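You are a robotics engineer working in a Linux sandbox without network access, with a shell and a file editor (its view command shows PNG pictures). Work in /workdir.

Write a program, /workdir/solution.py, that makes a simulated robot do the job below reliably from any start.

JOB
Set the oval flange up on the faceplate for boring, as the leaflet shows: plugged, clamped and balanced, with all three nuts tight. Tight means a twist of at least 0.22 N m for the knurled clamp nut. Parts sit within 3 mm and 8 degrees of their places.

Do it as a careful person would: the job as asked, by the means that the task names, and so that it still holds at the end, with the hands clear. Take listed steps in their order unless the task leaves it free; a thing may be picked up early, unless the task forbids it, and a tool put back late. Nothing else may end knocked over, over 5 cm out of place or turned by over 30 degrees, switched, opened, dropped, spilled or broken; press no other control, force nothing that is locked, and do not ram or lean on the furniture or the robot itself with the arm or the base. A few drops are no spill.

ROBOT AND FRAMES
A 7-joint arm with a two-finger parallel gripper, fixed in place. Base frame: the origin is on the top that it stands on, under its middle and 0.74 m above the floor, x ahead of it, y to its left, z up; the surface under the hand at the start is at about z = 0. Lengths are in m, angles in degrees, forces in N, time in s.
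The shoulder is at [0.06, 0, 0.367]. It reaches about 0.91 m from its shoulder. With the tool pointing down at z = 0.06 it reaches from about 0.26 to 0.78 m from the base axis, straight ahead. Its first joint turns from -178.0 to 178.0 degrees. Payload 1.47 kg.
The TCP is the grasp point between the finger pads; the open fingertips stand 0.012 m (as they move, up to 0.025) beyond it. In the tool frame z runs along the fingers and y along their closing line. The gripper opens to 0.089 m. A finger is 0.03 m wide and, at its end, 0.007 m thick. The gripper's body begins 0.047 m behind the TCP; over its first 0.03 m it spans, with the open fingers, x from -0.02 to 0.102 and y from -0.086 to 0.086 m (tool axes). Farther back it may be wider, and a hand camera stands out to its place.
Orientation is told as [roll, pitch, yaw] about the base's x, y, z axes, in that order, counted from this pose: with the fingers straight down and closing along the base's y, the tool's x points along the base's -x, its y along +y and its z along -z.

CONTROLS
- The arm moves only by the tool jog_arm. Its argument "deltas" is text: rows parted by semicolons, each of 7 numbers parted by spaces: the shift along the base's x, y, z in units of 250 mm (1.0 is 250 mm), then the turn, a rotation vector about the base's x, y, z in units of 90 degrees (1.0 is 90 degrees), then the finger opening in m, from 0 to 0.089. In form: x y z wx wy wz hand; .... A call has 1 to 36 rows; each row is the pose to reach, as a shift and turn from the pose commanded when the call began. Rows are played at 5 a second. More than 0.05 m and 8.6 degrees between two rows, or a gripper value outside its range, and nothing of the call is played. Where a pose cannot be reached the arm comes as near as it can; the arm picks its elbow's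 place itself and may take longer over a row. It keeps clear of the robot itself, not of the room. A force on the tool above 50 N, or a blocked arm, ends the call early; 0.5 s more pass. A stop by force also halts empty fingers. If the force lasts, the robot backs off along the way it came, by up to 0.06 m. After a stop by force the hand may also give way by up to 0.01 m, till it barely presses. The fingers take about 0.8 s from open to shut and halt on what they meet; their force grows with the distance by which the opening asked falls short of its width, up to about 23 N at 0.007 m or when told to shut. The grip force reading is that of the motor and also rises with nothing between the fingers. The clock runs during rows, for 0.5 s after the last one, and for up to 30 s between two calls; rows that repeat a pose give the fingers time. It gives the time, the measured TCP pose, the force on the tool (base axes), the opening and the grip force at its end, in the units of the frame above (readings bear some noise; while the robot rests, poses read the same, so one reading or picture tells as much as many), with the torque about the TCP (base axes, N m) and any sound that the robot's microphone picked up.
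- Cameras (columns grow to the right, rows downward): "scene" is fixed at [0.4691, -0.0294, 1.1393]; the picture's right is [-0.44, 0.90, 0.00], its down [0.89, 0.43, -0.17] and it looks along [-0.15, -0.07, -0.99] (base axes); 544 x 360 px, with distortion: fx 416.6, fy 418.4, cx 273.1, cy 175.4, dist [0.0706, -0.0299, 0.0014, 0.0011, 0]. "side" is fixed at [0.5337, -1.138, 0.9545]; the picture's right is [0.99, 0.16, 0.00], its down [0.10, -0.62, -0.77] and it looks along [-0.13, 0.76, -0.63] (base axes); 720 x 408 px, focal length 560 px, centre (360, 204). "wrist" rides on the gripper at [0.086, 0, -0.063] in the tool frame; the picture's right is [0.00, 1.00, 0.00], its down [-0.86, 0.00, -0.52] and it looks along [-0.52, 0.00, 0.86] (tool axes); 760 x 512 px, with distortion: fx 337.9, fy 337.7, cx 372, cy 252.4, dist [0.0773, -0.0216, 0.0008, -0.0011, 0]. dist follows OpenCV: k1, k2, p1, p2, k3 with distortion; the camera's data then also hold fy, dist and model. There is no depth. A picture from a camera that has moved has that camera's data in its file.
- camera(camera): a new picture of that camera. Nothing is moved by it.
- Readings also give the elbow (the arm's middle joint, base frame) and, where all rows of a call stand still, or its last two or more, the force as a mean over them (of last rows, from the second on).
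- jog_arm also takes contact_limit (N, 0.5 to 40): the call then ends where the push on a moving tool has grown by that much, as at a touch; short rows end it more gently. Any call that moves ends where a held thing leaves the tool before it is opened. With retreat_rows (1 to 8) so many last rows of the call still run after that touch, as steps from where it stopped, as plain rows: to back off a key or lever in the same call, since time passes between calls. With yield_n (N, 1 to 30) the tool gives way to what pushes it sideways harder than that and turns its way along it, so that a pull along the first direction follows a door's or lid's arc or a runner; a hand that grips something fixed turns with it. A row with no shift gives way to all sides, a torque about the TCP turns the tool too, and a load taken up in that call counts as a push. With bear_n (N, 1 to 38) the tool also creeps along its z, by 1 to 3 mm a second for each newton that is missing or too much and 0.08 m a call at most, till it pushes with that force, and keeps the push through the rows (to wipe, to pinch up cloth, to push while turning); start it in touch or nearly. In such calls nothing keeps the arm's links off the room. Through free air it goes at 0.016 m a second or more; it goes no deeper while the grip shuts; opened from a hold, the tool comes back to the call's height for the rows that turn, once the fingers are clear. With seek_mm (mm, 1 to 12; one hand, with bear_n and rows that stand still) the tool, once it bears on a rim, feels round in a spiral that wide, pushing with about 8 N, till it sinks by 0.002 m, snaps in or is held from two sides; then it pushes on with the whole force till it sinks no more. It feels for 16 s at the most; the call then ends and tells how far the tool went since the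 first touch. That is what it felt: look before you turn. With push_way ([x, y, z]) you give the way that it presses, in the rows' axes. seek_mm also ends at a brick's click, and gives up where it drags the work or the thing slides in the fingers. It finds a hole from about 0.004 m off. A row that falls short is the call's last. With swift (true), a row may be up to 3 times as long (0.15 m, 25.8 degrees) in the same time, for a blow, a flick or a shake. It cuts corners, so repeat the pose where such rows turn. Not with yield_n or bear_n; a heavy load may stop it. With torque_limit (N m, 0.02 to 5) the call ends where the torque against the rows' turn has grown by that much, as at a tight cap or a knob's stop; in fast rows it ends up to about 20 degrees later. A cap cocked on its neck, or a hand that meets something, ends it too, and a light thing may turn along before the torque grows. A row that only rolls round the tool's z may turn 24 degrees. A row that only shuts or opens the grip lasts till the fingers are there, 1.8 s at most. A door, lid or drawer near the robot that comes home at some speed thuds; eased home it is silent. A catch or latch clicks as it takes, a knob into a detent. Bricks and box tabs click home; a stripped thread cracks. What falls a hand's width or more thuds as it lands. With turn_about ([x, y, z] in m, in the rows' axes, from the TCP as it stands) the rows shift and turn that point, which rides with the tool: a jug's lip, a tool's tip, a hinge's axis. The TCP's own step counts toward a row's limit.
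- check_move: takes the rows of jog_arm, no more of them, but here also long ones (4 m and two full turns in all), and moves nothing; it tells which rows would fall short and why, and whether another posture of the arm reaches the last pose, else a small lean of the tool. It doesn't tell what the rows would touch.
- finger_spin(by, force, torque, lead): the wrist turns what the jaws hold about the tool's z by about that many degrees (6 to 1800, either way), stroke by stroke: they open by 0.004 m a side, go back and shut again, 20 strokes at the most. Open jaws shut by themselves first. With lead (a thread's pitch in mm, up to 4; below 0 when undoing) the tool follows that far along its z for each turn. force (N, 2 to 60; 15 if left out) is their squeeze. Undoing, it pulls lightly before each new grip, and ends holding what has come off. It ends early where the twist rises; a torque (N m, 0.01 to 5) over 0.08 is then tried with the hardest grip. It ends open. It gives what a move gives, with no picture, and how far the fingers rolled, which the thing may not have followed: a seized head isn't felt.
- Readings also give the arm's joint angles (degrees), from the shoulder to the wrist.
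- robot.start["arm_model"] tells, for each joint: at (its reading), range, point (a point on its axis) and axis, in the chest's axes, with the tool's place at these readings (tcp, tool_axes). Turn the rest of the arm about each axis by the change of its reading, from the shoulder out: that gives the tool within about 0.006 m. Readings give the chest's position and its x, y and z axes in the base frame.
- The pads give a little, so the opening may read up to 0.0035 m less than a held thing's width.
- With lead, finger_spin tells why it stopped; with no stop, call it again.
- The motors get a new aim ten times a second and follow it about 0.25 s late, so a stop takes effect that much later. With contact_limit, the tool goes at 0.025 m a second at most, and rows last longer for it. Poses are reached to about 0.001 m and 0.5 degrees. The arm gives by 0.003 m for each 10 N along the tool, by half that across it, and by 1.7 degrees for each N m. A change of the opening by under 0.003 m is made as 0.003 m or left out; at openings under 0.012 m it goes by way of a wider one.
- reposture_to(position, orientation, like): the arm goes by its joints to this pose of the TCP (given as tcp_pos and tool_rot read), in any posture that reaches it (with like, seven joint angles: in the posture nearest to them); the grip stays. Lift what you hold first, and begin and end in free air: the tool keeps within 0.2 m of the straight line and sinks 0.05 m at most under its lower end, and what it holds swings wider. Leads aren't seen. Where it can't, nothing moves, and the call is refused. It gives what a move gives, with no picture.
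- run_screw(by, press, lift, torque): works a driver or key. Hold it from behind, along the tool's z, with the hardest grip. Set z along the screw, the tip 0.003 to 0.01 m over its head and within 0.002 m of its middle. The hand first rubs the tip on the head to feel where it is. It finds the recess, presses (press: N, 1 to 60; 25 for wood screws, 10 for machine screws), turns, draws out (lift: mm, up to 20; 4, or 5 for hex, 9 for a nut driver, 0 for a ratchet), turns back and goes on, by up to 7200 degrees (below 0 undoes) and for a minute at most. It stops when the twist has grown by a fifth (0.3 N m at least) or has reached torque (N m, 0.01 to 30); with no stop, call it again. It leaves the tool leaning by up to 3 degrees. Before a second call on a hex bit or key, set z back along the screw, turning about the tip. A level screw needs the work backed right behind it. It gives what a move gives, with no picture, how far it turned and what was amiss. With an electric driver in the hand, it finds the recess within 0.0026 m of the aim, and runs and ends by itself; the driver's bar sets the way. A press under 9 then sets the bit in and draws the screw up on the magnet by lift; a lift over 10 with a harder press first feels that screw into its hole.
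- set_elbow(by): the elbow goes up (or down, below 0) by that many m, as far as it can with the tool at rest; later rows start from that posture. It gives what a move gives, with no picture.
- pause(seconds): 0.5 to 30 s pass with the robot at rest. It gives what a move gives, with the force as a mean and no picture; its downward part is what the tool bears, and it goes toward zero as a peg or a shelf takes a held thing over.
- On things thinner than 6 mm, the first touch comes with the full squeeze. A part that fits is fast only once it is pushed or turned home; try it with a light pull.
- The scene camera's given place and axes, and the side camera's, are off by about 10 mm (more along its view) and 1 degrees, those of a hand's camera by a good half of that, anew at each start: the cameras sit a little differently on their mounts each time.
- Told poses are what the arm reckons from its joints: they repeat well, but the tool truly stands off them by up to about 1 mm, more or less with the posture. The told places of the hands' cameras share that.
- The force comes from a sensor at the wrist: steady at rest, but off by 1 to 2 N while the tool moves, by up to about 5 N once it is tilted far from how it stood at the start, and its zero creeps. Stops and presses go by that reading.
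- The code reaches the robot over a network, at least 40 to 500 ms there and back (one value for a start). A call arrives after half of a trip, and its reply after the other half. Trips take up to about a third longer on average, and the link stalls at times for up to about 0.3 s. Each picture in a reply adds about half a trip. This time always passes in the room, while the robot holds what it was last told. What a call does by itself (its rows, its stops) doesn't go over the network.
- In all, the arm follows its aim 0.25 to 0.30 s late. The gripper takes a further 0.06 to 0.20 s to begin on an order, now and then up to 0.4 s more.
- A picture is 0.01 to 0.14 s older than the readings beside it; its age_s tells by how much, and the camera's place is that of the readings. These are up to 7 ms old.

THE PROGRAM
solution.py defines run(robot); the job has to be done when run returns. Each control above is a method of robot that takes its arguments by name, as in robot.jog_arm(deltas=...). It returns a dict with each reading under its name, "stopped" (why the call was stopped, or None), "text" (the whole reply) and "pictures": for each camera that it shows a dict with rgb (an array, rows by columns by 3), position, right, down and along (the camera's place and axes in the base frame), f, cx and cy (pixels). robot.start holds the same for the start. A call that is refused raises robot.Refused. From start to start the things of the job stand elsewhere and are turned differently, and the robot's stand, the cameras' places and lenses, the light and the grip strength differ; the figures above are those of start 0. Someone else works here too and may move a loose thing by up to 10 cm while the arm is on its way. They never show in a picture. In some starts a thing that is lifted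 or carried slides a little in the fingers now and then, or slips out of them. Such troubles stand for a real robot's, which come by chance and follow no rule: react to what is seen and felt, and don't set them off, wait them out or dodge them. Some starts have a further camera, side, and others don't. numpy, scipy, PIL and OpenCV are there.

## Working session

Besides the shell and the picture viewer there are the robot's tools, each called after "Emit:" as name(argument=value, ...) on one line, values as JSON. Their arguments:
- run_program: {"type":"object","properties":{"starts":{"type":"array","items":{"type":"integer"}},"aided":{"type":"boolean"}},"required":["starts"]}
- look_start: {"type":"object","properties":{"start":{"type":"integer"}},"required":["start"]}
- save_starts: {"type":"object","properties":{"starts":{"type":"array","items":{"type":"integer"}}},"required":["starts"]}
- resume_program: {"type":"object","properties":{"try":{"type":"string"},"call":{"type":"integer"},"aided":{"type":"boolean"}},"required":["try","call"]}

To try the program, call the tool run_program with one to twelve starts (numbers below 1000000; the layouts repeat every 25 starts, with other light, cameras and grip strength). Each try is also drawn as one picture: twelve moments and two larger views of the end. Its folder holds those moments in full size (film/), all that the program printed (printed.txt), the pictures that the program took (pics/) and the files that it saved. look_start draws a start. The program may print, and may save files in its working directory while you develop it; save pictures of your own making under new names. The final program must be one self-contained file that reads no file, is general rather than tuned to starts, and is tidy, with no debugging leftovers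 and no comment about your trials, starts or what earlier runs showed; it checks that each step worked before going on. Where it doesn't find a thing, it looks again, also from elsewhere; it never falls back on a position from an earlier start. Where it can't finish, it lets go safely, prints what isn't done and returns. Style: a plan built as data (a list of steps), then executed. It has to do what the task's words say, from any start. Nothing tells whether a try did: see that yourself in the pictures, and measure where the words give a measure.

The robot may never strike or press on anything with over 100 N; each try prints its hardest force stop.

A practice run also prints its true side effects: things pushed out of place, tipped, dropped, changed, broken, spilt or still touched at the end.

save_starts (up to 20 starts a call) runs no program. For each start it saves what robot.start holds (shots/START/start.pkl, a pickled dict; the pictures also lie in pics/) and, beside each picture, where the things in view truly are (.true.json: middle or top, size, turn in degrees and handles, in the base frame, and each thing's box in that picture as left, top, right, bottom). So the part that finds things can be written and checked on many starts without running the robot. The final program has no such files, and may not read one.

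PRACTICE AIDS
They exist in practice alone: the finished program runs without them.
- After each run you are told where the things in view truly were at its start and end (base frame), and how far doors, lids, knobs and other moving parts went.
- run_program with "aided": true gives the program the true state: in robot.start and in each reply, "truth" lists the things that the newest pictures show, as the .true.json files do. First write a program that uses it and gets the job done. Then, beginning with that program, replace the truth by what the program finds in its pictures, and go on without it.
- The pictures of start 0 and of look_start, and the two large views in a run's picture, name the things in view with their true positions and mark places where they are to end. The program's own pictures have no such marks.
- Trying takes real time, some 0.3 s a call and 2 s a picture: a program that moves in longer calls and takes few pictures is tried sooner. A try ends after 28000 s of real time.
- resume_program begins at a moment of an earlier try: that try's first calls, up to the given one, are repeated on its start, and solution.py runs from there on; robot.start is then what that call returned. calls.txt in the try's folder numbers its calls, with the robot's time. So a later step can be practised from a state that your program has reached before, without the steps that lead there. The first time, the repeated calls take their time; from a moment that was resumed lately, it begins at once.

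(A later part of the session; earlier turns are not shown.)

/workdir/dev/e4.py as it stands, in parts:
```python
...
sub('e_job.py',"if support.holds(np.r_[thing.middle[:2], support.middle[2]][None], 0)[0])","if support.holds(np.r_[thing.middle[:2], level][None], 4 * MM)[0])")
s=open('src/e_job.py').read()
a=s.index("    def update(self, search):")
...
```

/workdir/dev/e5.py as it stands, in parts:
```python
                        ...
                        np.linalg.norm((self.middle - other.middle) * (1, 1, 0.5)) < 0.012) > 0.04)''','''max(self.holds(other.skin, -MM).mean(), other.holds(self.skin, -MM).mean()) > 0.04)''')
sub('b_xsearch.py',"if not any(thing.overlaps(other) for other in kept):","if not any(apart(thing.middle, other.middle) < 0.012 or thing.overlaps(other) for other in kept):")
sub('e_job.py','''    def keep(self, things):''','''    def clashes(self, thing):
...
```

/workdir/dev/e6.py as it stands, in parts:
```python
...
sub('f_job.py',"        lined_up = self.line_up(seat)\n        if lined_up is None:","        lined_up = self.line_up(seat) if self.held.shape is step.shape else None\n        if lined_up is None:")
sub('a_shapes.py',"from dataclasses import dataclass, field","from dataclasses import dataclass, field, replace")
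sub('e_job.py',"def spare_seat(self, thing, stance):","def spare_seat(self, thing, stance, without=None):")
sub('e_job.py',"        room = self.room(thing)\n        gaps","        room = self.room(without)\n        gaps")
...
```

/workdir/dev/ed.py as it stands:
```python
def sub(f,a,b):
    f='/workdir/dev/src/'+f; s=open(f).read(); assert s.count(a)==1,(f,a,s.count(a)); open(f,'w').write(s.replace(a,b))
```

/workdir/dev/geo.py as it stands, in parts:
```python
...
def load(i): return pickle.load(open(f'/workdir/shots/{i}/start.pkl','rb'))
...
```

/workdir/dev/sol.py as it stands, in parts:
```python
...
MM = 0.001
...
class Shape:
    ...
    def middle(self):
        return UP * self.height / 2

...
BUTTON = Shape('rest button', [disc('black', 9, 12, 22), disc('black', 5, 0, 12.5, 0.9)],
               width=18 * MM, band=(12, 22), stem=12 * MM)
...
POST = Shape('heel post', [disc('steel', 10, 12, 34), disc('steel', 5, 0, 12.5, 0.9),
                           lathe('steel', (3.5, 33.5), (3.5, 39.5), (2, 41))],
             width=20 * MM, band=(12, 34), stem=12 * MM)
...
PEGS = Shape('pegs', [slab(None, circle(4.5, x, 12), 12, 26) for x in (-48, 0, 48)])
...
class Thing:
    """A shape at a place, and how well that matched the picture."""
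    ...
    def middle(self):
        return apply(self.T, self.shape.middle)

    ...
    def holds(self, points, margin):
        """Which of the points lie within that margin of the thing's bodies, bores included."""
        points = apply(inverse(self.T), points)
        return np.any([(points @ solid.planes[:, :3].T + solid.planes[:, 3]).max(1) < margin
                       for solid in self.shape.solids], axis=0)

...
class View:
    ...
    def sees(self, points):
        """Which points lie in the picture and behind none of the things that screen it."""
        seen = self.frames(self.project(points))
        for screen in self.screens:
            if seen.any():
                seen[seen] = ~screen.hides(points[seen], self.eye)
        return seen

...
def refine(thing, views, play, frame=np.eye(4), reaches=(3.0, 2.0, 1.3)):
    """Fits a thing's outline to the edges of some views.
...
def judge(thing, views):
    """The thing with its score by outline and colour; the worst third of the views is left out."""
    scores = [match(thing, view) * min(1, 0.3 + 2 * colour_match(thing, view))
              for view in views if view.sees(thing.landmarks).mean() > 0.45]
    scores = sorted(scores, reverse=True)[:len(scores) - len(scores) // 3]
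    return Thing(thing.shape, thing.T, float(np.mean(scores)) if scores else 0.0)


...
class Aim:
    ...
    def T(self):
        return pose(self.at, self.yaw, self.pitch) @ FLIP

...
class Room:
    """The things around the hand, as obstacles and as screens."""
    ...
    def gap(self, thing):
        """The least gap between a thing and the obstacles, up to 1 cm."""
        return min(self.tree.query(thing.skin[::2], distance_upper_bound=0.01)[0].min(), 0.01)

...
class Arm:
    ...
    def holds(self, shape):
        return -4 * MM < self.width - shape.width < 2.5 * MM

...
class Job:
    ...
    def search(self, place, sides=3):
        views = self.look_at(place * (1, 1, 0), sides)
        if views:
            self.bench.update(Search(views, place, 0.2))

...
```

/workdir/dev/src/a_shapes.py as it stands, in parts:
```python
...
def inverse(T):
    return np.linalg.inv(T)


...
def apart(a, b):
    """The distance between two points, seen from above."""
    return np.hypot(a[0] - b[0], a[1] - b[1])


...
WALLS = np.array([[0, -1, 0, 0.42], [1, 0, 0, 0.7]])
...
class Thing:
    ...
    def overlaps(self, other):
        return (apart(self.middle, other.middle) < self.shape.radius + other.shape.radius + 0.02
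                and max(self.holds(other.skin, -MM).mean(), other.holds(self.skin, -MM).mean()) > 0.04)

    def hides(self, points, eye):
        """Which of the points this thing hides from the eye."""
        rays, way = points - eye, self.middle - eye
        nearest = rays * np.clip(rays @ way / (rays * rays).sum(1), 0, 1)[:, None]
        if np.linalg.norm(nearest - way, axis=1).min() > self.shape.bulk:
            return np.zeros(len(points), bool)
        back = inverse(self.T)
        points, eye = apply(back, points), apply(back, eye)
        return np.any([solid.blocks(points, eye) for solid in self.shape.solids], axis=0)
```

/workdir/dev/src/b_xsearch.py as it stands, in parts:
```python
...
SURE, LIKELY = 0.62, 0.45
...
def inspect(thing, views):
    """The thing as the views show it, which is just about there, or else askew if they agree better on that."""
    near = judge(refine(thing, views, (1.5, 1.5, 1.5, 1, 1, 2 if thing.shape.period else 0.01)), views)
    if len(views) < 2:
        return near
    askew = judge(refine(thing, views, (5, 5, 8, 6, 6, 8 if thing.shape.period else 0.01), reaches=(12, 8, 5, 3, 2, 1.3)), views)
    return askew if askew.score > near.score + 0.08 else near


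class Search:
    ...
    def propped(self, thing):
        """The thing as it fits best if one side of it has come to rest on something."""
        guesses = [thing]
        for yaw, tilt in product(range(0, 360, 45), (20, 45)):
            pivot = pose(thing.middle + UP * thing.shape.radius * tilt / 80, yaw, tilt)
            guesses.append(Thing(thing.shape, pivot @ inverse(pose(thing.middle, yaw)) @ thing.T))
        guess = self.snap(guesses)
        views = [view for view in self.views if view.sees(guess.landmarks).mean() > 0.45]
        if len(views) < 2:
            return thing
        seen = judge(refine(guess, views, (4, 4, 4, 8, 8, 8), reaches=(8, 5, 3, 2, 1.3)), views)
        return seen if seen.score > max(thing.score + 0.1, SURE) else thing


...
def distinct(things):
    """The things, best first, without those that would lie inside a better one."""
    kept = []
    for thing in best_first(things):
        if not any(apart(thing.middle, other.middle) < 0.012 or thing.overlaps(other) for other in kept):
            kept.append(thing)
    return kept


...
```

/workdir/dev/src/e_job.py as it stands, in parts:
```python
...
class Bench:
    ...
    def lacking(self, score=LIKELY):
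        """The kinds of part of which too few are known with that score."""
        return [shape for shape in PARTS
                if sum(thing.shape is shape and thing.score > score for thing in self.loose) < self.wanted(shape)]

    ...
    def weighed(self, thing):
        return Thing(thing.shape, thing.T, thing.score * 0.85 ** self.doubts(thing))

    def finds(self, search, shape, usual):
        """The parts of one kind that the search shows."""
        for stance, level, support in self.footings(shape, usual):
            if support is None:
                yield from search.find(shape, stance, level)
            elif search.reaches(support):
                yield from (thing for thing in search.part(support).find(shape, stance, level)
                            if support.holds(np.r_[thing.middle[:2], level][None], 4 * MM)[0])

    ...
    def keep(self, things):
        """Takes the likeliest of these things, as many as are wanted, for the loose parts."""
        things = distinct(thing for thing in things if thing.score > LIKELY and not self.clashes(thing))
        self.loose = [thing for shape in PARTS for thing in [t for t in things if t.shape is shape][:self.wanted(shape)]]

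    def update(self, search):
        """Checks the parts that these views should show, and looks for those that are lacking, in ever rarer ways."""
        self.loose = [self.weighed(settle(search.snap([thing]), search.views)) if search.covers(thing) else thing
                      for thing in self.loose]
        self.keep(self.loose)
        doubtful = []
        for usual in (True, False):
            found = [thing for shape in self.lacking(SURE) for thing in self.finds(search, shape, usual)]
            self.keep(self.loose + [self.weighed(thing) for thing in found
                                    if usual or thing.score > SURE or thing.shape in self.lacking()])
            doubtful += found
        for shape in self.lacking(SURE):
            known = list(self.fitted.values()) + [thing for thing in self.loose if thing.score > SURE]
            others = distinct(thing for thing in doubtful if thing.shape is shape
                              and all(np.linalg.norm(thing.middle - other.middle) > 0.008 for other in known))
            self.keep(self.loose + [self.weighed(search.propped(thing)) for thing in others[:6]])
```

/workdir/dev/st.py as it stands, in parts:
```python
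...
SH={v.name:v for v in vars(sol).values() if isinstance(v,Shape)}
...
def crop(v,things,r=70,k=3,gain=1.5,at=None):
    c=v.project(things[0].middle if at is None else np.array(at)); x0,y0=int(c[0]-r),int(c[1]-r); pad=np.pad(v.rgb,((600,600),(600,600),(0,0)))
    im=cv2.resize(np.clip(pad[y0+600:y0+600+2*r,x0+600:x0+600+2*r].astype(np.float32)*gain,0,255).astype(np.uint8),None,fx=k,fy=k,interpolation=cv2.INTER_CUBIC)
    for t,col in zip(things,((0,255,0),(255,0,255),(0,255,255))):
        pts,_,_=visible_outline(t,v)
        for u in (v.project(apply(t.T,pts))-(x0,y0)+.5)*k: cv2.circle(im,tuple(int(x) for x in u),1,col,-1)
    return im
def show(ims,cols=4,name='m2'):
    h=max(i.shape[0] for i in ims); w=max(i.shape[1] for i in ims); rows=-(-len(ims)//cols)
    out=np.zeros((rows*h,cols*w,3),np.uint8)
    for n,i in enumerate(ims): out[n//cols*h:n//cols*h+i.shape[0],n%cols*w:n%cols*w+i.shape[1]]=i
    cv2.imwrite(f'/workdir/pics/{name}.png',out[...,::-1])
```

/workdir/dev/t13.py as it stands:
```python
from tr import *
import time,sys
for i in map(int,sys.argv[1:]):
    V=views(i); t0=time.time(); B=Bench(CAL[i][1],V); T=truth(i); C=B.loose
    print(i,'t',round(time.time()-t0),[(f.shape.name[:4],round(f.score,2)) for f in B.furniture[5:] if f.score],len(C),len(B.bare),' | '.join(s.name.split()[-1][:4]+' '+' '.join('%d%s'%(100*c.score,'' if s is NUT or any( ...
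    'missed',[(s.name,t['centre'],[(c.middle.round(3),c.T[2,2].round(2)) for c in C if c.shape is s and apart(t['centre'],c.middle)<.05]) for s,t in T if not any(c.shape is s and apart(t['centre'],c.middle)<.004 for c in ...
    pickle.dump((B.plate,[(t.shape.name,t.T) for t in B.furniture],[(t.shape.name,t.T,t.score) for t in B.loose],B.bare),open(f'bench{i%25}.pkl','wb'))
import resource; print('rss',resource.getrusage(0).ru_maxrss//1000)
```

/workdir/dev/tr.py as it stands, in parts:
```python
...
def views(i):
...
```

View /workdir/pics/m2.png

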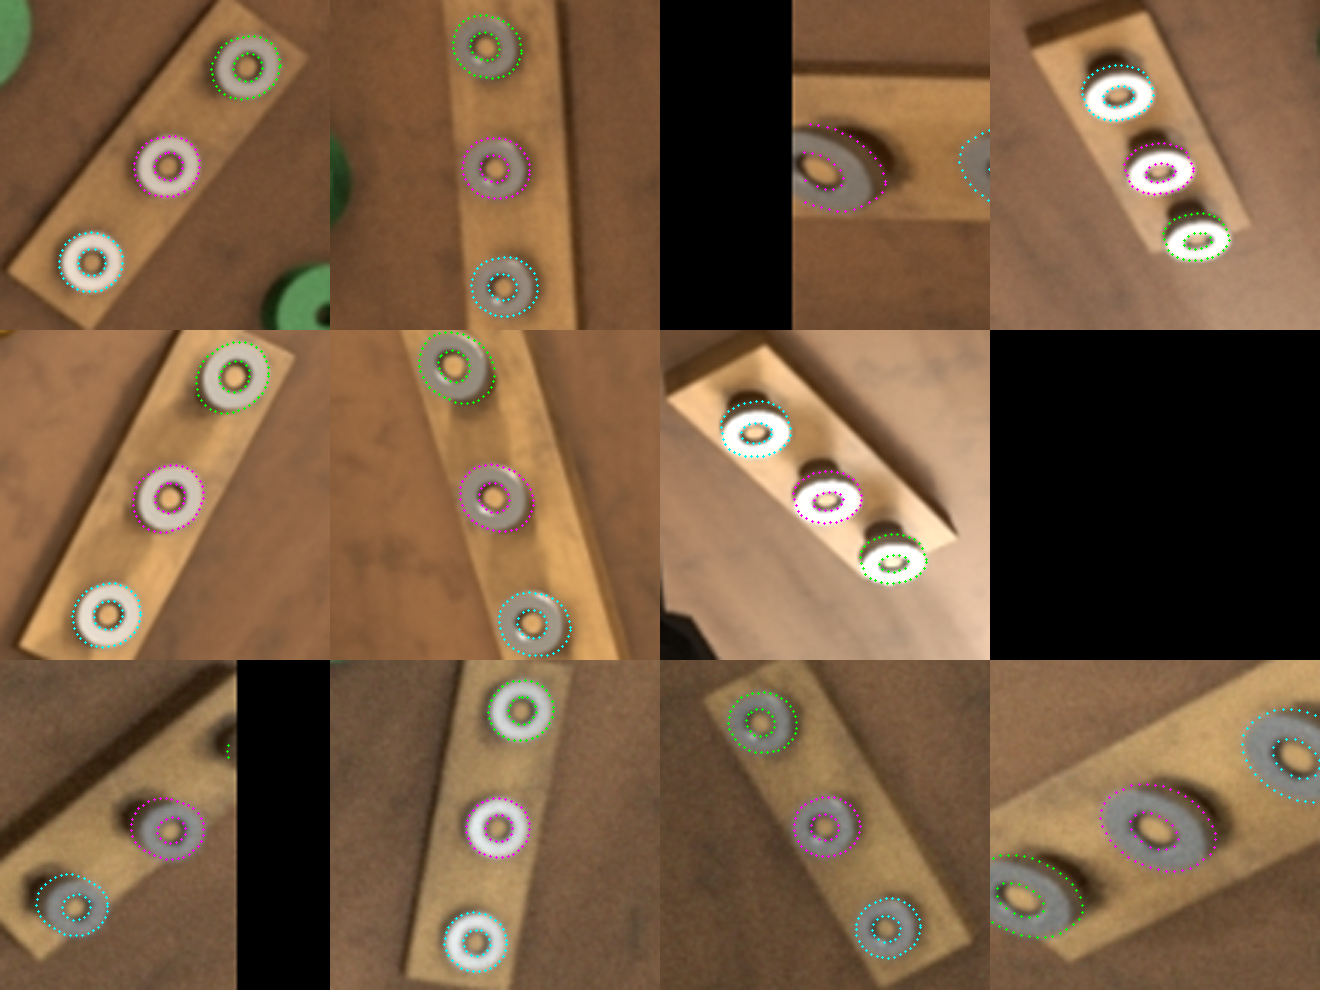

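```bash
cd /workdir/dev; python3 - <<'E'
from ed import sub
sub('e_job.py','''support.holds(np.r_[thing.middle[:2], level][None], 4 * MM)[0])''','''support.holds(np.r_[thing.middle[:2], support.middle[2]][None], 4 * MM)[0])''')
E
./build.sh dbg.py wrap.py
(python3 t13.py 25 26 27 28 32 33 > o1.txt 2>&1 &) ; python3 t13.py 29 30 31 34 35 36 > o2.txt 2>&1; sleep 5; cut -c1-330 o1.txt o2.txt
```

```text
25 t 15 [('tall', 0.82), ('low ', 0.78), ('wash', 0.7)] 19 794 bush 79 74 | butt 81 78 | flan 80 | plug 75 74 | post 68 68 | clam 90 90 | weig 96 | weig 94 | wash 86 85 84 | nut 91 90 90 missed []
26 t 12 [('low ', 0.88), ('tall', 0.84), ('wash', 0.8)] 19 761 bush 89 79 | butt 86 82 | flan 85 | plug 78 78 | post 78 75 | clam 91 91 | weig 96 | weig 95 | wash 87 87 83 | nut 93 89 88 missed []
27 t 12 [('tall', 0.86), ('wash', 0.73), ('low ', 0.64)] 19 740 bush 85 76 | butt 82 79 | flan 82 | plug 83 82 | post 69 68 | clam 93 91 | weig 97 | weig 96 | wash 87 87 83 | nut 93 90 88 missed []
28 t 15 [('low ', 0.91), ('wash', 0.89), ('tall', 0.85)] 19 768 bush 85 85 | butt 84 80 | flan 83 | plug 78 75 | post 68 68 | clam 93 92 | weig 97 | weig 96 | wash 88 86 86 | nut 91 91 88 missed []
32 t 26 [('low ', 0.9), ('tall', 0.88), ('wash', 0.78)] 19 868 bush 87 87 | butt 88 86 | flan 84 | plug 79 76 | post 70 70 | clam 93 92 | weig 96 | weig 96 | wash 86 85 84 | nut 94 93 88 missed []
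33 t 14 [('tall', 0.84), ('wash', 0.84), ('low ', 0.78)] 19 881 bush 88 84 | butt 84 82 | flan 83 | plug 84 82 | post 76 72 | clam 94 91 | weig 97 | weig 96 | wash 89 88 87 | nut 93 92 82 missed []
rss 476
29 t 39 [('tall', 0.7), ('low ', 0.7), ('wash', 0.62)] 18 754 bush 71 70 | butt 83? 78 | flan 77 | plug 77 75 | post 65 | clam 90 81 | weig 94 | weig 92 | wash 82 82 80 | nut 87 83 82 missed [('rest button', [0.373, 0.281, 0.011], []), ('heel post', [0.276, -0.002, 0.021], [])]
30 t 14 [('wash', 0.85), ('tall', 0.81)] 19 915 bush 85 78 | butt 85 67 | flan 85 | plug 85 81 | post 71 68 | clam 93 93 | weig 97 | weig 96 | wash 87 83 83 | nut 91 90 81 missed []
31 t 17 [('tall', 0.84), ('low ', 0.8), ('wash', 0.73)] 19 801 bush 85 81 | butt 82 80 | flan 83 | plug 80 80 | post 75 72 | clam 89 84 | weig 96 | weig 96 | wash 87 86 86 | nut 93 92 92 missed []
34 t 16 [('low ', 0.9), ('tall', 0.82), ('wash', 0.77)] 19 777 bush 88 84 | butt 83 74 | flan 81 | plug 76 74 | post 79 71 | clam 93 92 | weig 97 | weig 96 | wash 88 87 83 | nut 93 90 90 missed []
35 t 14 [('tall', 0.87), ('low ', 0.82), ('wash', 0.78)] 19 833 bush 80 78 | butt 87 83 | flan 81 | plug 82 81 | post 78 75 | clam 93 91 | weig 96 | weig 96 | wash 85 85 82 | nut 92 90 90 missed []
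36 t 13 [('tall', 0.82), ('wash', 0.8), ('low ', 0.75)] 19 839 bush 87 77 | butt 83 82 | flan 77 | plug 82 80 | post 68 68 | clam 91 91 | weig 96 | weig 96 | wash 86 86 84 | nut 93 92 90 missed []
rss 478
```

```bash
cd /workdir/dev; cat > t24.py <<'E'
from tr import *
from st import crop, show, SH
import sys
i=29
V=views(i); plate,F,L,_=pickle.load(open(f'bench{i%25}.pkl','rb'))
F=[Thing(SH[n],T) for n,T in F]; L=[Thing(SH[n],T,s) for n,T,s in L]
for v in V: v.screens+=[f for f in F if f.shape is not PEGS]
ims=[]
for t in L:
    if t.shape in (BUTTON,POST):
        print(t.shape.name,t.middle.round(3),t.T[:3,2],t.score,[round(judge(t,[v]).score,2) for v in V])
        vs=[v for v in V if v.sees(t.landmarks).mean()>.45][:5]
        row=[crop(v,[t],32,4,1.5) for v in vs]; ims+=row+[np.zeros_like(row[0])]*(5-len(row))
show(ims,5)
E
python3 t24.py
```

```text
rest button [ 0.27 -0.    0.03] [ 0.43 -0.26  0.87] 0.8322905367237372 [0.47, 0.0, 0.0, 0.0, 0.71, 0.87, 0.85, 0.81, 0.13, 0.92]
rest button [ 0.43 -0.27  0.01] [0. 0. 1.] 0.7840617331256766 [0.69, 0.76, 0.71, 0.81, 0.82, 0.7, 0.78, 0.76, 0.77, 0.0]
heel post [0.36 0.23 0.02] [ 0. -0.  1.] 0.6573681281620192 [0.49, 0.48, 0.66, 0.0, 0.61, 0.7, 0.69, 0.66, 0.63, 0.0]
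```

View /workdir/pics/m2.png

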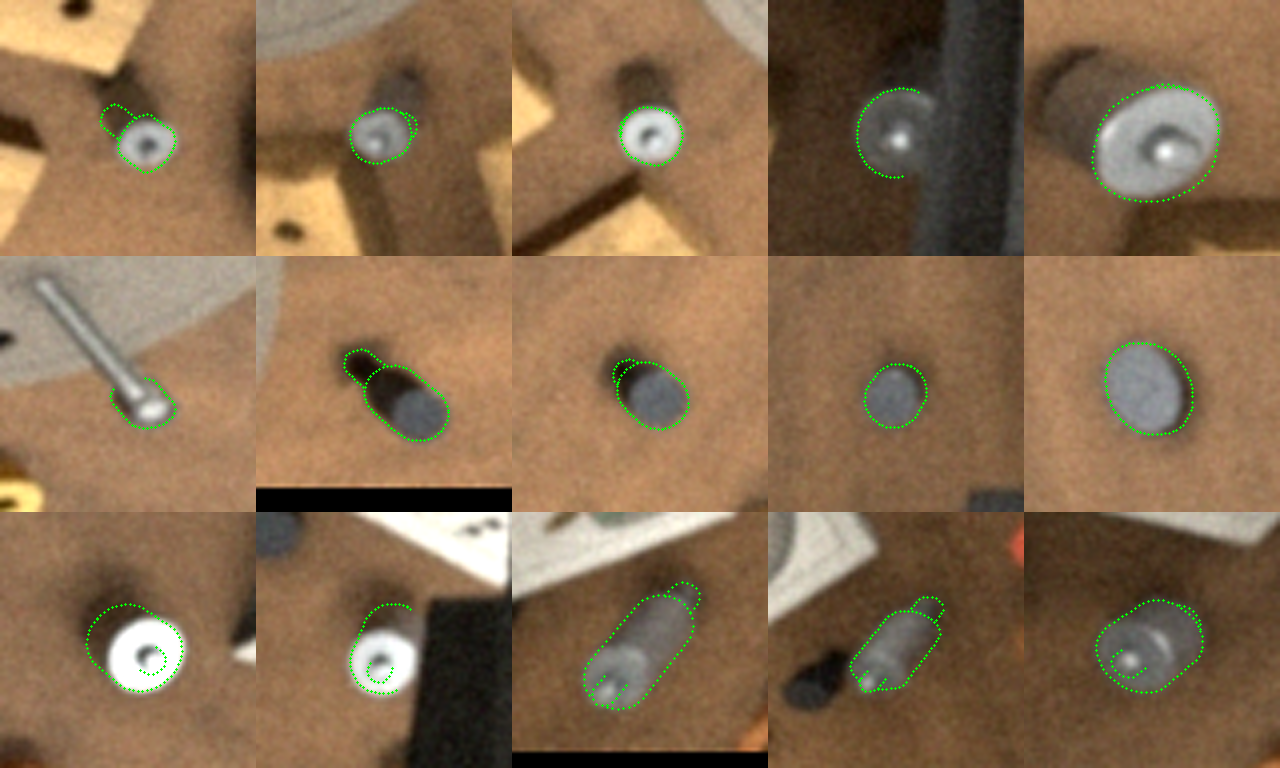

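```bash
cd /workdir/dev; python3 - <<'E'
from ed import sub
s=open('src/e_job.py').read()
i=s.index('        doubtful = []\n')
s=s[:i]+'''        usual = [thing for shape in self.lacking(SURE) for thing in self.finds(search, shape, True)]
        self.keep(self.loose + [self.weighed(thing) for thing in usual])
        for shape in self.lacking(SURE):
            others = [thing for thing in self.loose if thing.shape is not shape]
            rare = [thing for thing in self.finds(search, shape, False) if not any(map(thing.ousts, others))]
            least = LIKELY if shape in self.lacking() else SURE
            self.keep(self.loose + [self.weighed(thing) for thing in rare if thing.score > least])
            if shape in self.lacking(SURE):
                others += list(self.fitted.values()) + [thing for thing in self.loose if thing.score > SURE]
                room = Room(self.furniture + others, WALLS @ inverse(self.plate))
                doubtful = distinct(thing for thing in usual + rare if thing.shape is shape
                                    and all(np.linalg.norm(thing.middle - other.middle) > 0.008 for other in others))
                self.keep(self.loose + [self.weighed(thing) for thing in map(search.propped, doubtful[:6])
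                                        if thing and room.gap(thing) < 3 * MM and not any(map(thing.overlaps, others))])
'''
open('src/e_job.py','w').write(s)
sub('b_xsearch.py','''        if not any(apart(thing.middle, other.middle) < 0.012 or thing.overlaps(other) for other in kept):''','''        if not any(map(thing.ousts, kept)):''')
sub('a_shapes.py','''    def hides(self, points, eye):
        """Which of the points this thing''','''    def ousts(self, other):
        """Whether the two cannot both lie loose where they seem to."""
        return apart(self.middle, other.middle) < 0.012 or self.overlaps(other)

    def hides(self, points, eye):
        """Which of the points this thing''')
sub('b_xsearch.py','''        """The thing as it fits best if one side of it has come to rest on something."""''','''        """The thing with one side resting on something, if it fits much better so; else None."""''')
sub('b_xsearch.py','''        if len(views) < 2:
            return thing
        seen = judge(refine(guess''','''        if len(views) < 2:
            return None
        seen = judge(refine(guess''')
sub('b_xsearch.py','''max(thing.score + 0.1, SURE) else thing''','''max(thing.score + 0.1, SURE) else None''')
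E
./build.sh dbg.py wrap.py
(python3 t13.py 30 > o1.txt 2>&1 &) ; python3 t13.py 29 > o2.txt 2>&1; sleep 2; cut -c1-330 o1.txt o2.txt
```

```text
30 t 20 [('wash', 0.85), ('tall', 0.81)] 19 915 bush 85 78 | butt 85 67 | flan 85 | plug 85 81 | post 71 68 | clam 93 93 | weig 97 | weig 96 | wash 87 83 83 | nut 91 90 81 missed []
rss 380
29 t 49 [('tall', 0.7), ('low ', 0.7), ('wash', 0.62)] 19 754 bush 71 70 | butt 78 61 | flan 77 | plug 77 75 | post 65 61 | clam 90 81 | weig 94 | weig 92 | wash 82 82 80 | nut 87 83 82 missed []
rss 395
```

Emit:
run_program(starts=[102,104,105,106,107,108,110,111])

```text
start 102: the program ran to its end; ended at 554 s after 314 calls; force stops 0; side effects: none; picture: runs/015_start102/film.png
truly, at the start (base frame, m): oval flange middle [0.496, -0.004, 0.014], turned -56.0 degrees; locating bush middle [0.16, 0.012, 0.019], turned -35.0 degrees; rest button middle [0.478, 0.277, 0.011], turned 26.0 degrees; red locating plug middle [0.353, 0.097, 0.021], turned 57.0 degrees; heel post middle [0.248, -0.18, 0.021], turned -64.0 degrees; blue strap clamp middle [0.416, 0.211, 0.005], turned -22.0 degrees; locating bush middle [0.329, -0.212, 0.011], turned 133.0 degrees; rest button middle [0.322, -0.3, 0.011], turned 52.0 degrees; red locating plug middle [0.423, 0.128, 0.021], turned 134.0 degrees; heel post middle [0.264, 0.283, 0.021], turned 1.0 degrees; blue strap clamp middle [0.391, 0.313, 0.005], turned 172.0 degrees; large balance weight middle [0.494, -0.434, 0.007], turned 151.0 degrees; small balance weight middle [0.709, -0.256, 0.007], turned 166.0 degrees; thick clamp washer middle [0.552, -0.379, 0.023], turned -37.0 degrees; thick clamp washer middle [0.59, -0.408, 0.023], turned -37.0 degrees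; thick clamp washer middle [0.628, -0.437, 0.023], turned -37.0 degrees
truly, at the end (base frame, m): oval flange middle [0.506, -0.187, 0.07], turned -45.0 degrees; locating bush middle [0.534, -0.215, 0.045], turned -30.0 degrees; rest button middle [0.518, -0.176, 0.045], turned 164.0 degrees; red locating plug middle [0.478, -0.159, 0.067], turned 7.0 degrees; heel post middle [0.248, -0.18, 0.021], turned -64.0 degrees; blue strap clamp middle [0.416, 0.211, 0.005], turned -22.0 degrees; locating bush middle [0.477, -0.159, 0.045], turned 128.0 degrees; rest button middle [0.494, -0.199, 0.045], turned 132.0 degrees; red locating plug middle [0.36, -0.33, 0.009], turned -43.0 degrees; heel post middle [0.264, 0.283, 0.021], turned 1.0 degrees; blue strap clamp middle [0.391, 0.313, 0.005], turned 172.0 degrees; large balance weight middle [0.494, -0.434, 0.007], turned 151.0 degrees; small balance weight middle [0.709, -0.256, 0.007], turned 166.0 degrees; thick clamp washer middle [0.552, -0.379, 0.023], turned -37.0 degrees; thick clamp washer middle [0.59, -0.408, 0.023], turned -37.0 degrees; thick clamp washer middle [0.628, -0.437, 0.023], turned -37.0 degrees
outer bush: the locating bush is not where it was
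centre plug: the locating plug has left the fingers
Stopped: a locating plug is nowhere to be seen
Not done: outer plug, first heel post, second heel post, first strap, second strap, large weight, small weight, first clamp washer, second clamp washer, weight washer, first clamp nut, second clamp nut, weight nut

start 104: the program ran to its end; ended at 857 s after 478 calls; force stops 0; side effects: none; picture: runs/015_start104/film.png
truly, at the start (base frame, m): oval flange middle [0.482, 0.021, 0.014], turned 142.0 degrees; locating bush middle [0.385, 0.35, 0.011], turned 112.0 degrees; rest button middle [0.373, 0.281, 0.011], turned -100.0 degrees; red locating plug middle [0.339, 0.124, 0.021], turned -137.0 degrees; heel post middle [0.276, -0.002, 0.021], turned 19.0 degrees; blue strap clamp middle [0.016, 0.288, 0.005], turned -158.0 degrees; locating bush middle [0.312, 0.198, 0.011], turned 10.0 degrees; rest button middle [0.432, -0.274, 0.011], turned -4.0 degrees; red locating plug middle [0.422, 0.126, 0.021], turned 80.0 degrees; heel post middle [0.357, 0.231, 0.021], turned -135.0 degrees; blue strap clamp middle [0.373, 0.075, 0.005], turned 58.0 degrees; large balance weight middle [0.687, -0.184, 0.007], turned 67.0 degrees; small balance weight middle [0.387, -0.435, 0.007], turned 172.0 degrees; thick clamp washer middle [0.535, -0.22, 0.023], turned -18.0 degrees; thick clamp washer middle [0.58, -0.235, 0.023], turned -18.0 degrees; thick clamp washer middle [0.626, -0.25, 0.023], turned -18.0 degrees
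truly, at the end (base frame, m): oval flange middle [0.435, -0.116, 0.07], turned 135.0 degrees; locating bush middle [0.407, -0.088, 0.045], turned 32.0 degrees; red locating plug middle [0.463, -0.145, 0.067], turned 173.0 degrees; heel post middle [0.383, -0.169, 0.055], turned 63.0 degrees; blue strap clamp middle [0.399, -0.153, 0.073], turned 135.0 degrees; locating bush middle [0.463, -0.145, 0.045], turned 0.0 degrees; rest button middle [0.447, -0.105, 0.045], turned 66.0 degrees; red locating plug middle [0.407, -0.089, 0.067], turned 50.0 degrees; heel post middle [0.487, -0.064, 0.055], turned -141.0 degrees; blue strap clamp middle [0.471, -0.081, 0.073], turned -45.0 degrees; large balance weight middle [0.355, -0.038, 0.053], turned 68.0 degrees; small balance weight middle [0.356, -0.038, 0.067], turned 177.0 degrees; thick clamp washer middle [0.404, -0.147, 0.081], turned 47.0 degrees; thick clamp washer middle [0.514, -0.201, 0.011], turned 24.0 degrees; thick clamp washer middle [0.467, -0.085, 0.081], turned 47.0 degrees; knurled clamp nut middle [0.732, -0.345, 0.009], turned -124.0 degrees
centre bush: the locating bush is not where it was
flange: the oval flange has left the fingers
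large weight: the large balance weight has left the fingers
second clamp washer: the clamp washer has left the fingers
weight washer: no clamp washer can be reached
weight washer: no clamp washer can be reached
weight washer: no clamp washer can be reached
weight washer: no clamp washer can be reached
weight washer: no clamp washer can be reached
weight washer: no clamp washer can be reached
weight washer: no clamp washer can be reached
weight washer: no clamp washer can be reached
weight washer: no clamp washer can be reached
weight washer: no clamp washer can be reached
weight washer: no clamp washer can be reached
weight washer: no clamp washer can be reached
weight washer: no clamp washer can be reached
weight washer: no clamp washer can be reached
weight washer: no clamp washer can be reached
weight washer: no clamp washer can be reached
Stopped: the weight washer cannot be fitted
Not done: weight washer, first clamp nut, second clamp nut, weight nut

start 105: the program ran to its end; ended at 2104 s after 1075 calls; force stops 0; side effects: none; picture: runs/015_start105/film.png
truly, at the start (base frame, m): oval flange middle [0.32, -0.119, 0.014], turned -101.0 degrees; locating bush middle [0.099, -0.172, 0.011], turned 25.0 degrees; rest button middle [0.096, -0.309, 0.011], turned 96.0 degrees; red locating plug middle [0.531, 0.007, 0.021], turned 37.0 degrees; heel post middle [0.243, -0.142, 0.021], turned -12.0 degrees; blue strap clamp middle [0.377, 0.034, 0.005], turned -81.0 degrees; locating bush middle [0.513, 0.059, 0.011], turned -70.0 degrees; rest button middle [0.498, -0.036, 0.011], turned 175.0 degrees; red locating plug middle [0.338, -0.221, 0.021], turned 152.0 degrees; heel post middle [0.075, -0.355, 0.021], turned -155.0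 degrees; blue strap clamp middle [0.381, 0.177, 0.005], turned -147.0 degrees; large balance weight middle [0.254, -0.681, 0.007], turned 71.0 degrees; small balance weight middle [0.339, -0.406, 0.007], turned -160.0 degrees; thick clamp washer middle [0.164, -0.509, 0.023], turned -83.0 degrees; thick clamp washer middle [0.17, -0.557, 0.023], turned -83.0 degrees; thick clamp washer middle [0.176, -0.604, 0.023], turned -83.0 degrees
truly, at the end (base frame, m): oval flange middle [0.225, -0.341, 0.07], turned -90.0 degrees; locating bush middle [0.225, -0.38, 0.045], turned 33.0 degrees; rest button middle [0.208, -0.34, 0.045], turned 68.0 degrees; red locating plug middle [0.225, -0.381, 0.067], turned -55.0 degrees; heel post middle [0.299, -0.34, 0.055], turned 34.0 degrees; blue strap clamp middle [0.27, -0.377, 0.066], turned -37.0 degrees; locating bush middle [0.225, -0.3, 0.045], turned -80.0 degrees; red locating plug middle [0.225, -0.3, 0.067], turned 68.0 degrees; heel post middle [0.151, -0.34, 0.055], turned -57.0 degrees; blue strap clamp middle [0.277, -0.34, 0.073], turned -90.0 degrees; large balance weight middle [0.254, -0.681, 0.007], turned 71.0 degrees; small balance weight middle [0.339, -0.406, 0.007], turned -160.0 degrees; thick clamp washer middle [0.164, -0.509, 0.023], turned -83.0 degrees; thick clamp washer middle [0.17, -0.557, 0.023], turned -83.0 degrees; thick clamp washer middle [0.176, -0.604, 0.023], turned -83.0 degrees; knurled clamp nut middle [0.494, -0.605, 0.009], turned -146.0 degrees
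first rest button: the rest button has left the fingers
first rest button: the rest button is not where it was
first rest button: the rest button has left the fingers
second rest button: the rest button has left the fingers
second rest button: the fingers missed the rest button
second rest button: the rest button has left the fingers
second rest button: the rest button does not lie as it seemed to
second rest button: the rest button has left the fingers
outer plug: the locating plug has left the fingers
first heel post: the heel post has left the fingers
second heel post: the heel post has left the fingers
first strap: the strap clamp has left the fingers
second strap: the strap clamp is not where it was
second strap: the strap clamp is not where it was
second strap: the strap clamp does not lie as it seemed to
second strap: the fingers missed the strap clamp
second strap: the strap clamp is not where it was
second strap: the strap clamp is not where it was
second strap: the strap clamp does not lie as it seemed to
second strap: the strap clamp is not where it was
second strap: the fingers missed the strap clamp
second strap: the part cannot be put down
second strap: the part cannot be put down
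second strap: the part cannot be put down
second strap: the part cannot be put down
second strap: the part cannot be put down
second strap: the part cannot be put down
second strap: the part cannot be put down
Stopped: the second strap cannot be fitted
Not done: second strap, large weight, small weight, first clamp washer, second clamp washer, weight washer, first clamp nut, second clamp nut, weight nut

start 106: the program ran to its end; ended at 2162 s after 825 calls; force stops 0; side effects: none; picture: runs/015_start106/film.png
truly, at the start (base frame, m): oval flange middle [0.381, 0.142, 0.014], turned -45.0 degrees; locating bush middle [0.177, -0.139, 0.011], turned -107.0 degrees; rest button middle [0.336, 0.034, 0.011], turned 165.0 degrees; red locating plug middle [0.296, 0.23, 0.021], turned 72.0 degrees; heel post middle [0.288, 0.006, 0.021], turned 30.0 degrees; blue strap clamp middle [0.265, 0.292, 0.005], turned -116.0 degrees; locating bush middle [0.254, -0.07, 0.011], turned 29.0 degrees; rest button middle [0.238, 0.194, 0.011], turned -129.0 degrees; red locating plug middle [0.272, 0.134, 0.021], turned -146.0 degrees; heel post middle [0.525, -0.132, 0.021], turned -125.0 degrees; blue strap clamp middle [0.405, 0.281, 0.005], turned 78.0 degrees; large balance weight middle [0.798, -0.132, 0.007], turned -82.0 degrees; small balance weight middle [0.68, -0.217, 0.007], turned 138.0 degrees; thick clamp washer middle [0.57, -0.224, 0.023], turned -44.0 degrees; thick clamp washer middle [0.605, -0.257, 0.023], turned -44.0 degrees; thick clamp washer middle [0.639, -0.291, 0.023], turned -44.0 degrees
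truly, at the end (base frame, m): oval flange middle [0.434, -0.115, 0.07], turned -45.0 degrees; locating bush middle [0.463, -0.144, 0.045], turned -100.0 degrees; rest button middle [0.447, -0.104, 0.045], turned -136.0 degrees; red locating plug middle [0.406, -0.087, 0.067], turned 2.0 degrees; heel post middle [0.382, -0.169, 0.055], turned 104.0 degrees; blue strap clamp middle [0.471, -0.081, 0.073], turned -45.0 degrees; locating bush middle [0.407, -0.088, 0.045], turned 34.0 degrees; rest button middle [0.423, -0.128, 0.045], turned 58.0 degrees; red locating plug middle [0.463, -0.144, 0.067], turned -142.0 degrees; heel post middle [0.487, -0.065, 0.055], turned -89.0 degrees; blue strap clamp middle [0.398, -0.153, 0.073], turned 134.0 degrees; large balance weight middle [0.356, -0.037, 0.053], turned -170.0 degrees; small balance weight middle [0.356, -0.037, 0.067], turned 142.0 degrees; thick clamp washer middle [0.404, -0.147, 0.081], turned 20.0 degrees; thick clamp washer middle [0.356, -0.037, 0.076], turned -44.0 degrees; thick clamp washer middle [0.467, -0.085, 0.081], turned 31.0 degrees
first rest button: the rest button has left the fingers
second heel post: the heel post is not where it was
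second heel post: the fingers missed the heel post
second heel post: the heel post is not where it was
second heel post: the heel post is not where it was
second heel post: the heel post has left the fingers
large weight: the large balance weight has left the fingers
small weight: the small balance weight has left the fingers
first clamp washer: the clamp washer has left the fingers
first clamp nut: the clamp nut has left the fingers
The flange is set up, and all three nuts are tight.

start 107: the simulator could not run this start; take another

start 108: the program ran to its end; ended at 1297 s after 435 calls; force stops 0; side effects: none; picture: runs/015_start108/film.png
truly, at the start (base frame, m): oval flange middle [0.263, 0.394, 0.014], turned 19.0 degrees; locating bush middle [0.139, 0.444, 0.011], turned -118.0 degrees; rest button middle [0.165, 0.385, 0.011], turned -29.0 degrees; red locating plug middle [-0.041, 0.446, 0.021], turned 178.0 degrees; heel post middle [0.335, 0.158, 0.021], turned 68.0 degrees; blue strap clamp middle [0.041, 0.406, 0.005], turned 19.0 degrees; locating bush middle [0.105, 0.35, 0.011], turned -174.0 degrees; rest button middle [0.282, 0.146, 0.011], turned -13.0 degrees; red locating plug middle [0.116, 0.5, 0.021], turned 32.0 degrees; heel post middle [0.388, 0.396, 0.021], turned 86.0 degrees; blue strap clamp middle [-0.128, 0.273, 0.005], turned 44.0 degrees; large balance weight middle [0.532, 0.115, 0.007], turned 67.0 degrees; small balance weight middle [0.62, 0.114, 0.007], turned 113.0 degrees; thick clamp washer middle [0.507, 0.361, 0.023], turned -5.0 degrees; thick clamp washer middle [0.555, 0.357, 0.023], turned -5.0 degrees; thick clamp washer middle [0.602, 0.352, 0.023], turned -5.0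 degrees
truly, at the end (base frame, m): oval flange middle [0.439, 0.275, 0.07], turned 0.0 degrees; locating bush middle [0.4, 0.275, 0.045], turned -123.0 degrees; rest button middle [0.44, 0.258, 0.045], turned -24.0 degrees; red locating plug middle [0.48, 0.275, 0.067], turned 88.0 degrees; heel post middle [0.44, 0.201, 0.055], turned 92.0 degrees; blue strap clamp middle [0.44, 0.327, 0.073], turned 0.0 degrees; locating bush middle [0.48, 0.275, 0.045], turned -179.0 degrees; rest button middle [0.44, 0.292, 0.045], turned 33.0 degrees; red locating plug middle [0.4, 0.276, 0.067], turned -35.0 degrees; heel post middle [0.44, 0.349, 0.055], turned 64.0 degrees; blue strap clamp middle [0.44, 0.224, 0.073], turned 180.0 degrees; large balance weight middle [0.328, 0.275, 0.053], turned 72.0 degrees; small balance weight middle [0.328, 0.275, 0.067], turned 118.0 degrees; thick clamp washer middle [0.44, 0.32, 0.081], turned 45.0 degrees; thick clamp washer middle [0.328, 0.275, 0.076], turned -1.0 degrees; thick clamp washer middle [0.44, 0.231, 0.081], turned 55.0 degrees
flange: the oval flange has left the fingers
flange: the fingers missed the oval flange
centre plug: the locating plug has left the fingers
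outer plug: the locating plug has left the fingers
first heel post: the heel post does not go in
first heel post: the heel post does not go in
second clamp nut: the clamp nut has left the fingers
The flange is set up, and all three nuts are tight.

start 110: the program ran to its end; ended at 1479 s after 547 calls; force stops 0; side effects: none; picture: runs/015_start110/film.png
truly, at the start (base frame, m): oval flange middle [0.29, 0.398, 0.014], turned 161.0 degrees; locating bush middle [0.04, 0.58, 0.011], turned -159.0 degrees; rest button middle [0.395, 0.416, 0.011], turned 22.0 degrees; red locating plug middle [-0.019, 0.492, 0.021], turned -59.0 degrees; heel post middle [0.463, 0.4, 0.021], turned -90.0 degrees; blue strap clamp middle [0.098, 0.514, 0.005], turned 109.0 degrees; locating bush middle [0.003, 0.306, 0.011], turned -174.0 degrees; rest button middle [0.329, 0.159, 0.011], turned 168.0 degrees; red locating plug middle [0.076, 0.419, 0.021], turned 106.0 degrees; heel post middle [0.18, 0.373, 0.021], turned -162.0 degrees; blue strap clamp middle [-0.031, 0.386, 0.005], turned 56.0 degrees; large balance weight middle [0.562, 0.403, 0.007], turned -10.0 degrees; small balance weight middle [0.691, 0.158, 0.007], turned 159.0 degrees; thick clamp washer middle [0.629, 0.283, 0.023], turned 14.0 degrees; thick clamp washer middle [0.675, 0.295, 0.023], turned 14.0 degrees; thick clamp washer middle [0.722, 0.307, 0.023], turned 14.0 degrees
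truly, at the end (base frame, m): oval flange middle [0.49, 0.275, 0.07], turned -180.0 degrees; locating bush middle [0.53, 0.275, 0.045], turned -157.0 degrees; rest button middle [0.49, 0.292, 0.045], turned 26.0 degrees; red locating plug middle [0.45, 0.275, 0.067], turned -150.0 degrees; heel post middle [0.49, 0.201, 0.055], turned -95.0 degrees; blue strap clamp middle [0.49, 0.224, 0.073], turned 180.0 degrees; locating bush middle [0.45, 0.275, 0.045], turned 176.0 degrees; rest button middle [0.49, 0.258, 0.045], turned -146.0 degrees; red locating plug middle [0.53, 0.275, 0.067], turned 155.0 degrees; heel post middle [0.49, 0.349, 0.055], turned -157.0 degrees; blue strap clamp middle [0.491, 0.327, 0.073], turned -1.0 degrees; large balance weight middle [0.378, 0.274, 0.053], turned -6.0 degrees; small balance weight middle [0.377, 0.275, 0.067], turned 164.0 degrees; thick clamp washer middle [0.49, 0.232, 0.081], turned 74.0 degrees; thick clamp washer middle [0.491, 0.319, 0.081], turned 73.0 degrees; thick clamp washer middle [0.378, 0.275, 0.076], turned 8.0 degrees
first rest button: the rest button has left the fingers
flange: the oval flange has left the fingers
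centre plug: the locating plug has left the fingers
centre plug: the locating plug has left the fingers
outer plug: the locating plug has left the fingers
first strap: the strap clamp has left the fingers
second strap: the strap clamp has left the fingers
second strap: the strap clamp has left the fingers
small weight: the small balance weight has left the fingers
The flange is set up, and all three nuts are tight.

start 111: the program ran to its end; ended at 1347 s after 521 calls; force stops 0; side effects: none; picture: runs/015_start111/film.png
truly, at the start (base frame, m): oval flange middle [0.438, 0.146, 0.014], turned 109.0 degrees; locating bush middle [0.178, 0.038, 0.019], turned -22.0 degrees; rest button middle [0.384, -0.12, 0.011], turned -5.0 degrees; red locating plug middle [0.549, 0.002, 0.021], turned -163.0 degrees; heel post middle [0.293, 0.262, 0.021], turned -130.0 degrees; blue strap clamp middle [0.493, 0.245, 0.005], turned 54.0 degrees; locating bush middle [0.359, -0.072, 0.011], turned -56.0 degrees; rest button middle [0.4, -0.221, 0.011], turned -81.0 degrees; red locating plug middle [0.503, 0.061, 0.021], turned 28.0 degrees; heel post middle [0.482, -0.004, 0.021], turned -31.0 degrees; blue strap clamp middle [0.398, 0.271, 0.005], turned 63.0 degrees; large balance weight middle [0.695, -0.137, 0.007], turned 55.0 degrees; small balance weight middle [0.788, -0.258, 0.007], turned 124.0 degrees; thick clamp washer middle [0.67, -0.294, 0.023], turned -51.0 degrees; thick clamp washer middle [0.7, -0.332, 0.023], turned -51.0 degrees; thick clamp washer middle [0.73, -0.369, 0.023], turned -51.0 degrees
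truly, at the end (base frame, m): oval flange middle [0.542, -0.152, 0.07], turned 136.0 degrees; locating bush middle [0.569, -0.18, 0.045], turned 4.0 degrees; rest button middle [0.529, -0.164, 0.045], turned 25.0 degrees; red locating plug middle [0.513, -0.124, 0.067], turned 97.0 degrees; heel post middle [0.488, -0.204, 0.055], turned -121.0 degrees; blue strap clamp middle [0.505, -0.188, 0.073], turned 134.0 degrees; locating bush middle [0.513, -0.124, 0.045], turned -63.0 degrees; rest button middle [0.553, -0.14, 0.045], turned -52.0 degrees; red locating plug middle [0.57, -0.18, 0.067], turned 88.0 degrees; heel post middle [0.594, -0.1, 0.055], turned -71.0 degrees; blue strap clamp middle [0.577, -0.117, 0.073], turned -46.0 degrees; large balance weight middle [0.461, -0.073, 0.053], turned 55.0 degrees; small balance weight middle [0.463, -0.073, 0.067], turned 124.0 degrees; thick clamp washer middle [0.573, -0.121, 0.081], turned 23.0 degrees; thick clamp washer middle [0.51, -0.183, 0.081], turned 22.0 degrees; thick clamp washer middle [0.462, -0.072, 0.076], turned 54.0 degrees
centre bush: the locating bush has left the fingers
first rest button: the rest button has left the fingers
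second rest button: the rest button is not where it was
outer plug: the locating plug has left the fingers
second heel post: the heel post has left the fingers
large weight: the large balance weight has left the fingers
small weight: the small balance weight has left the fingers
weight washer: the clamp washer has left the fingers
second clamp nut: the clamp nut has left the fingers
The flange is set up, and all three nuts are tight.
```

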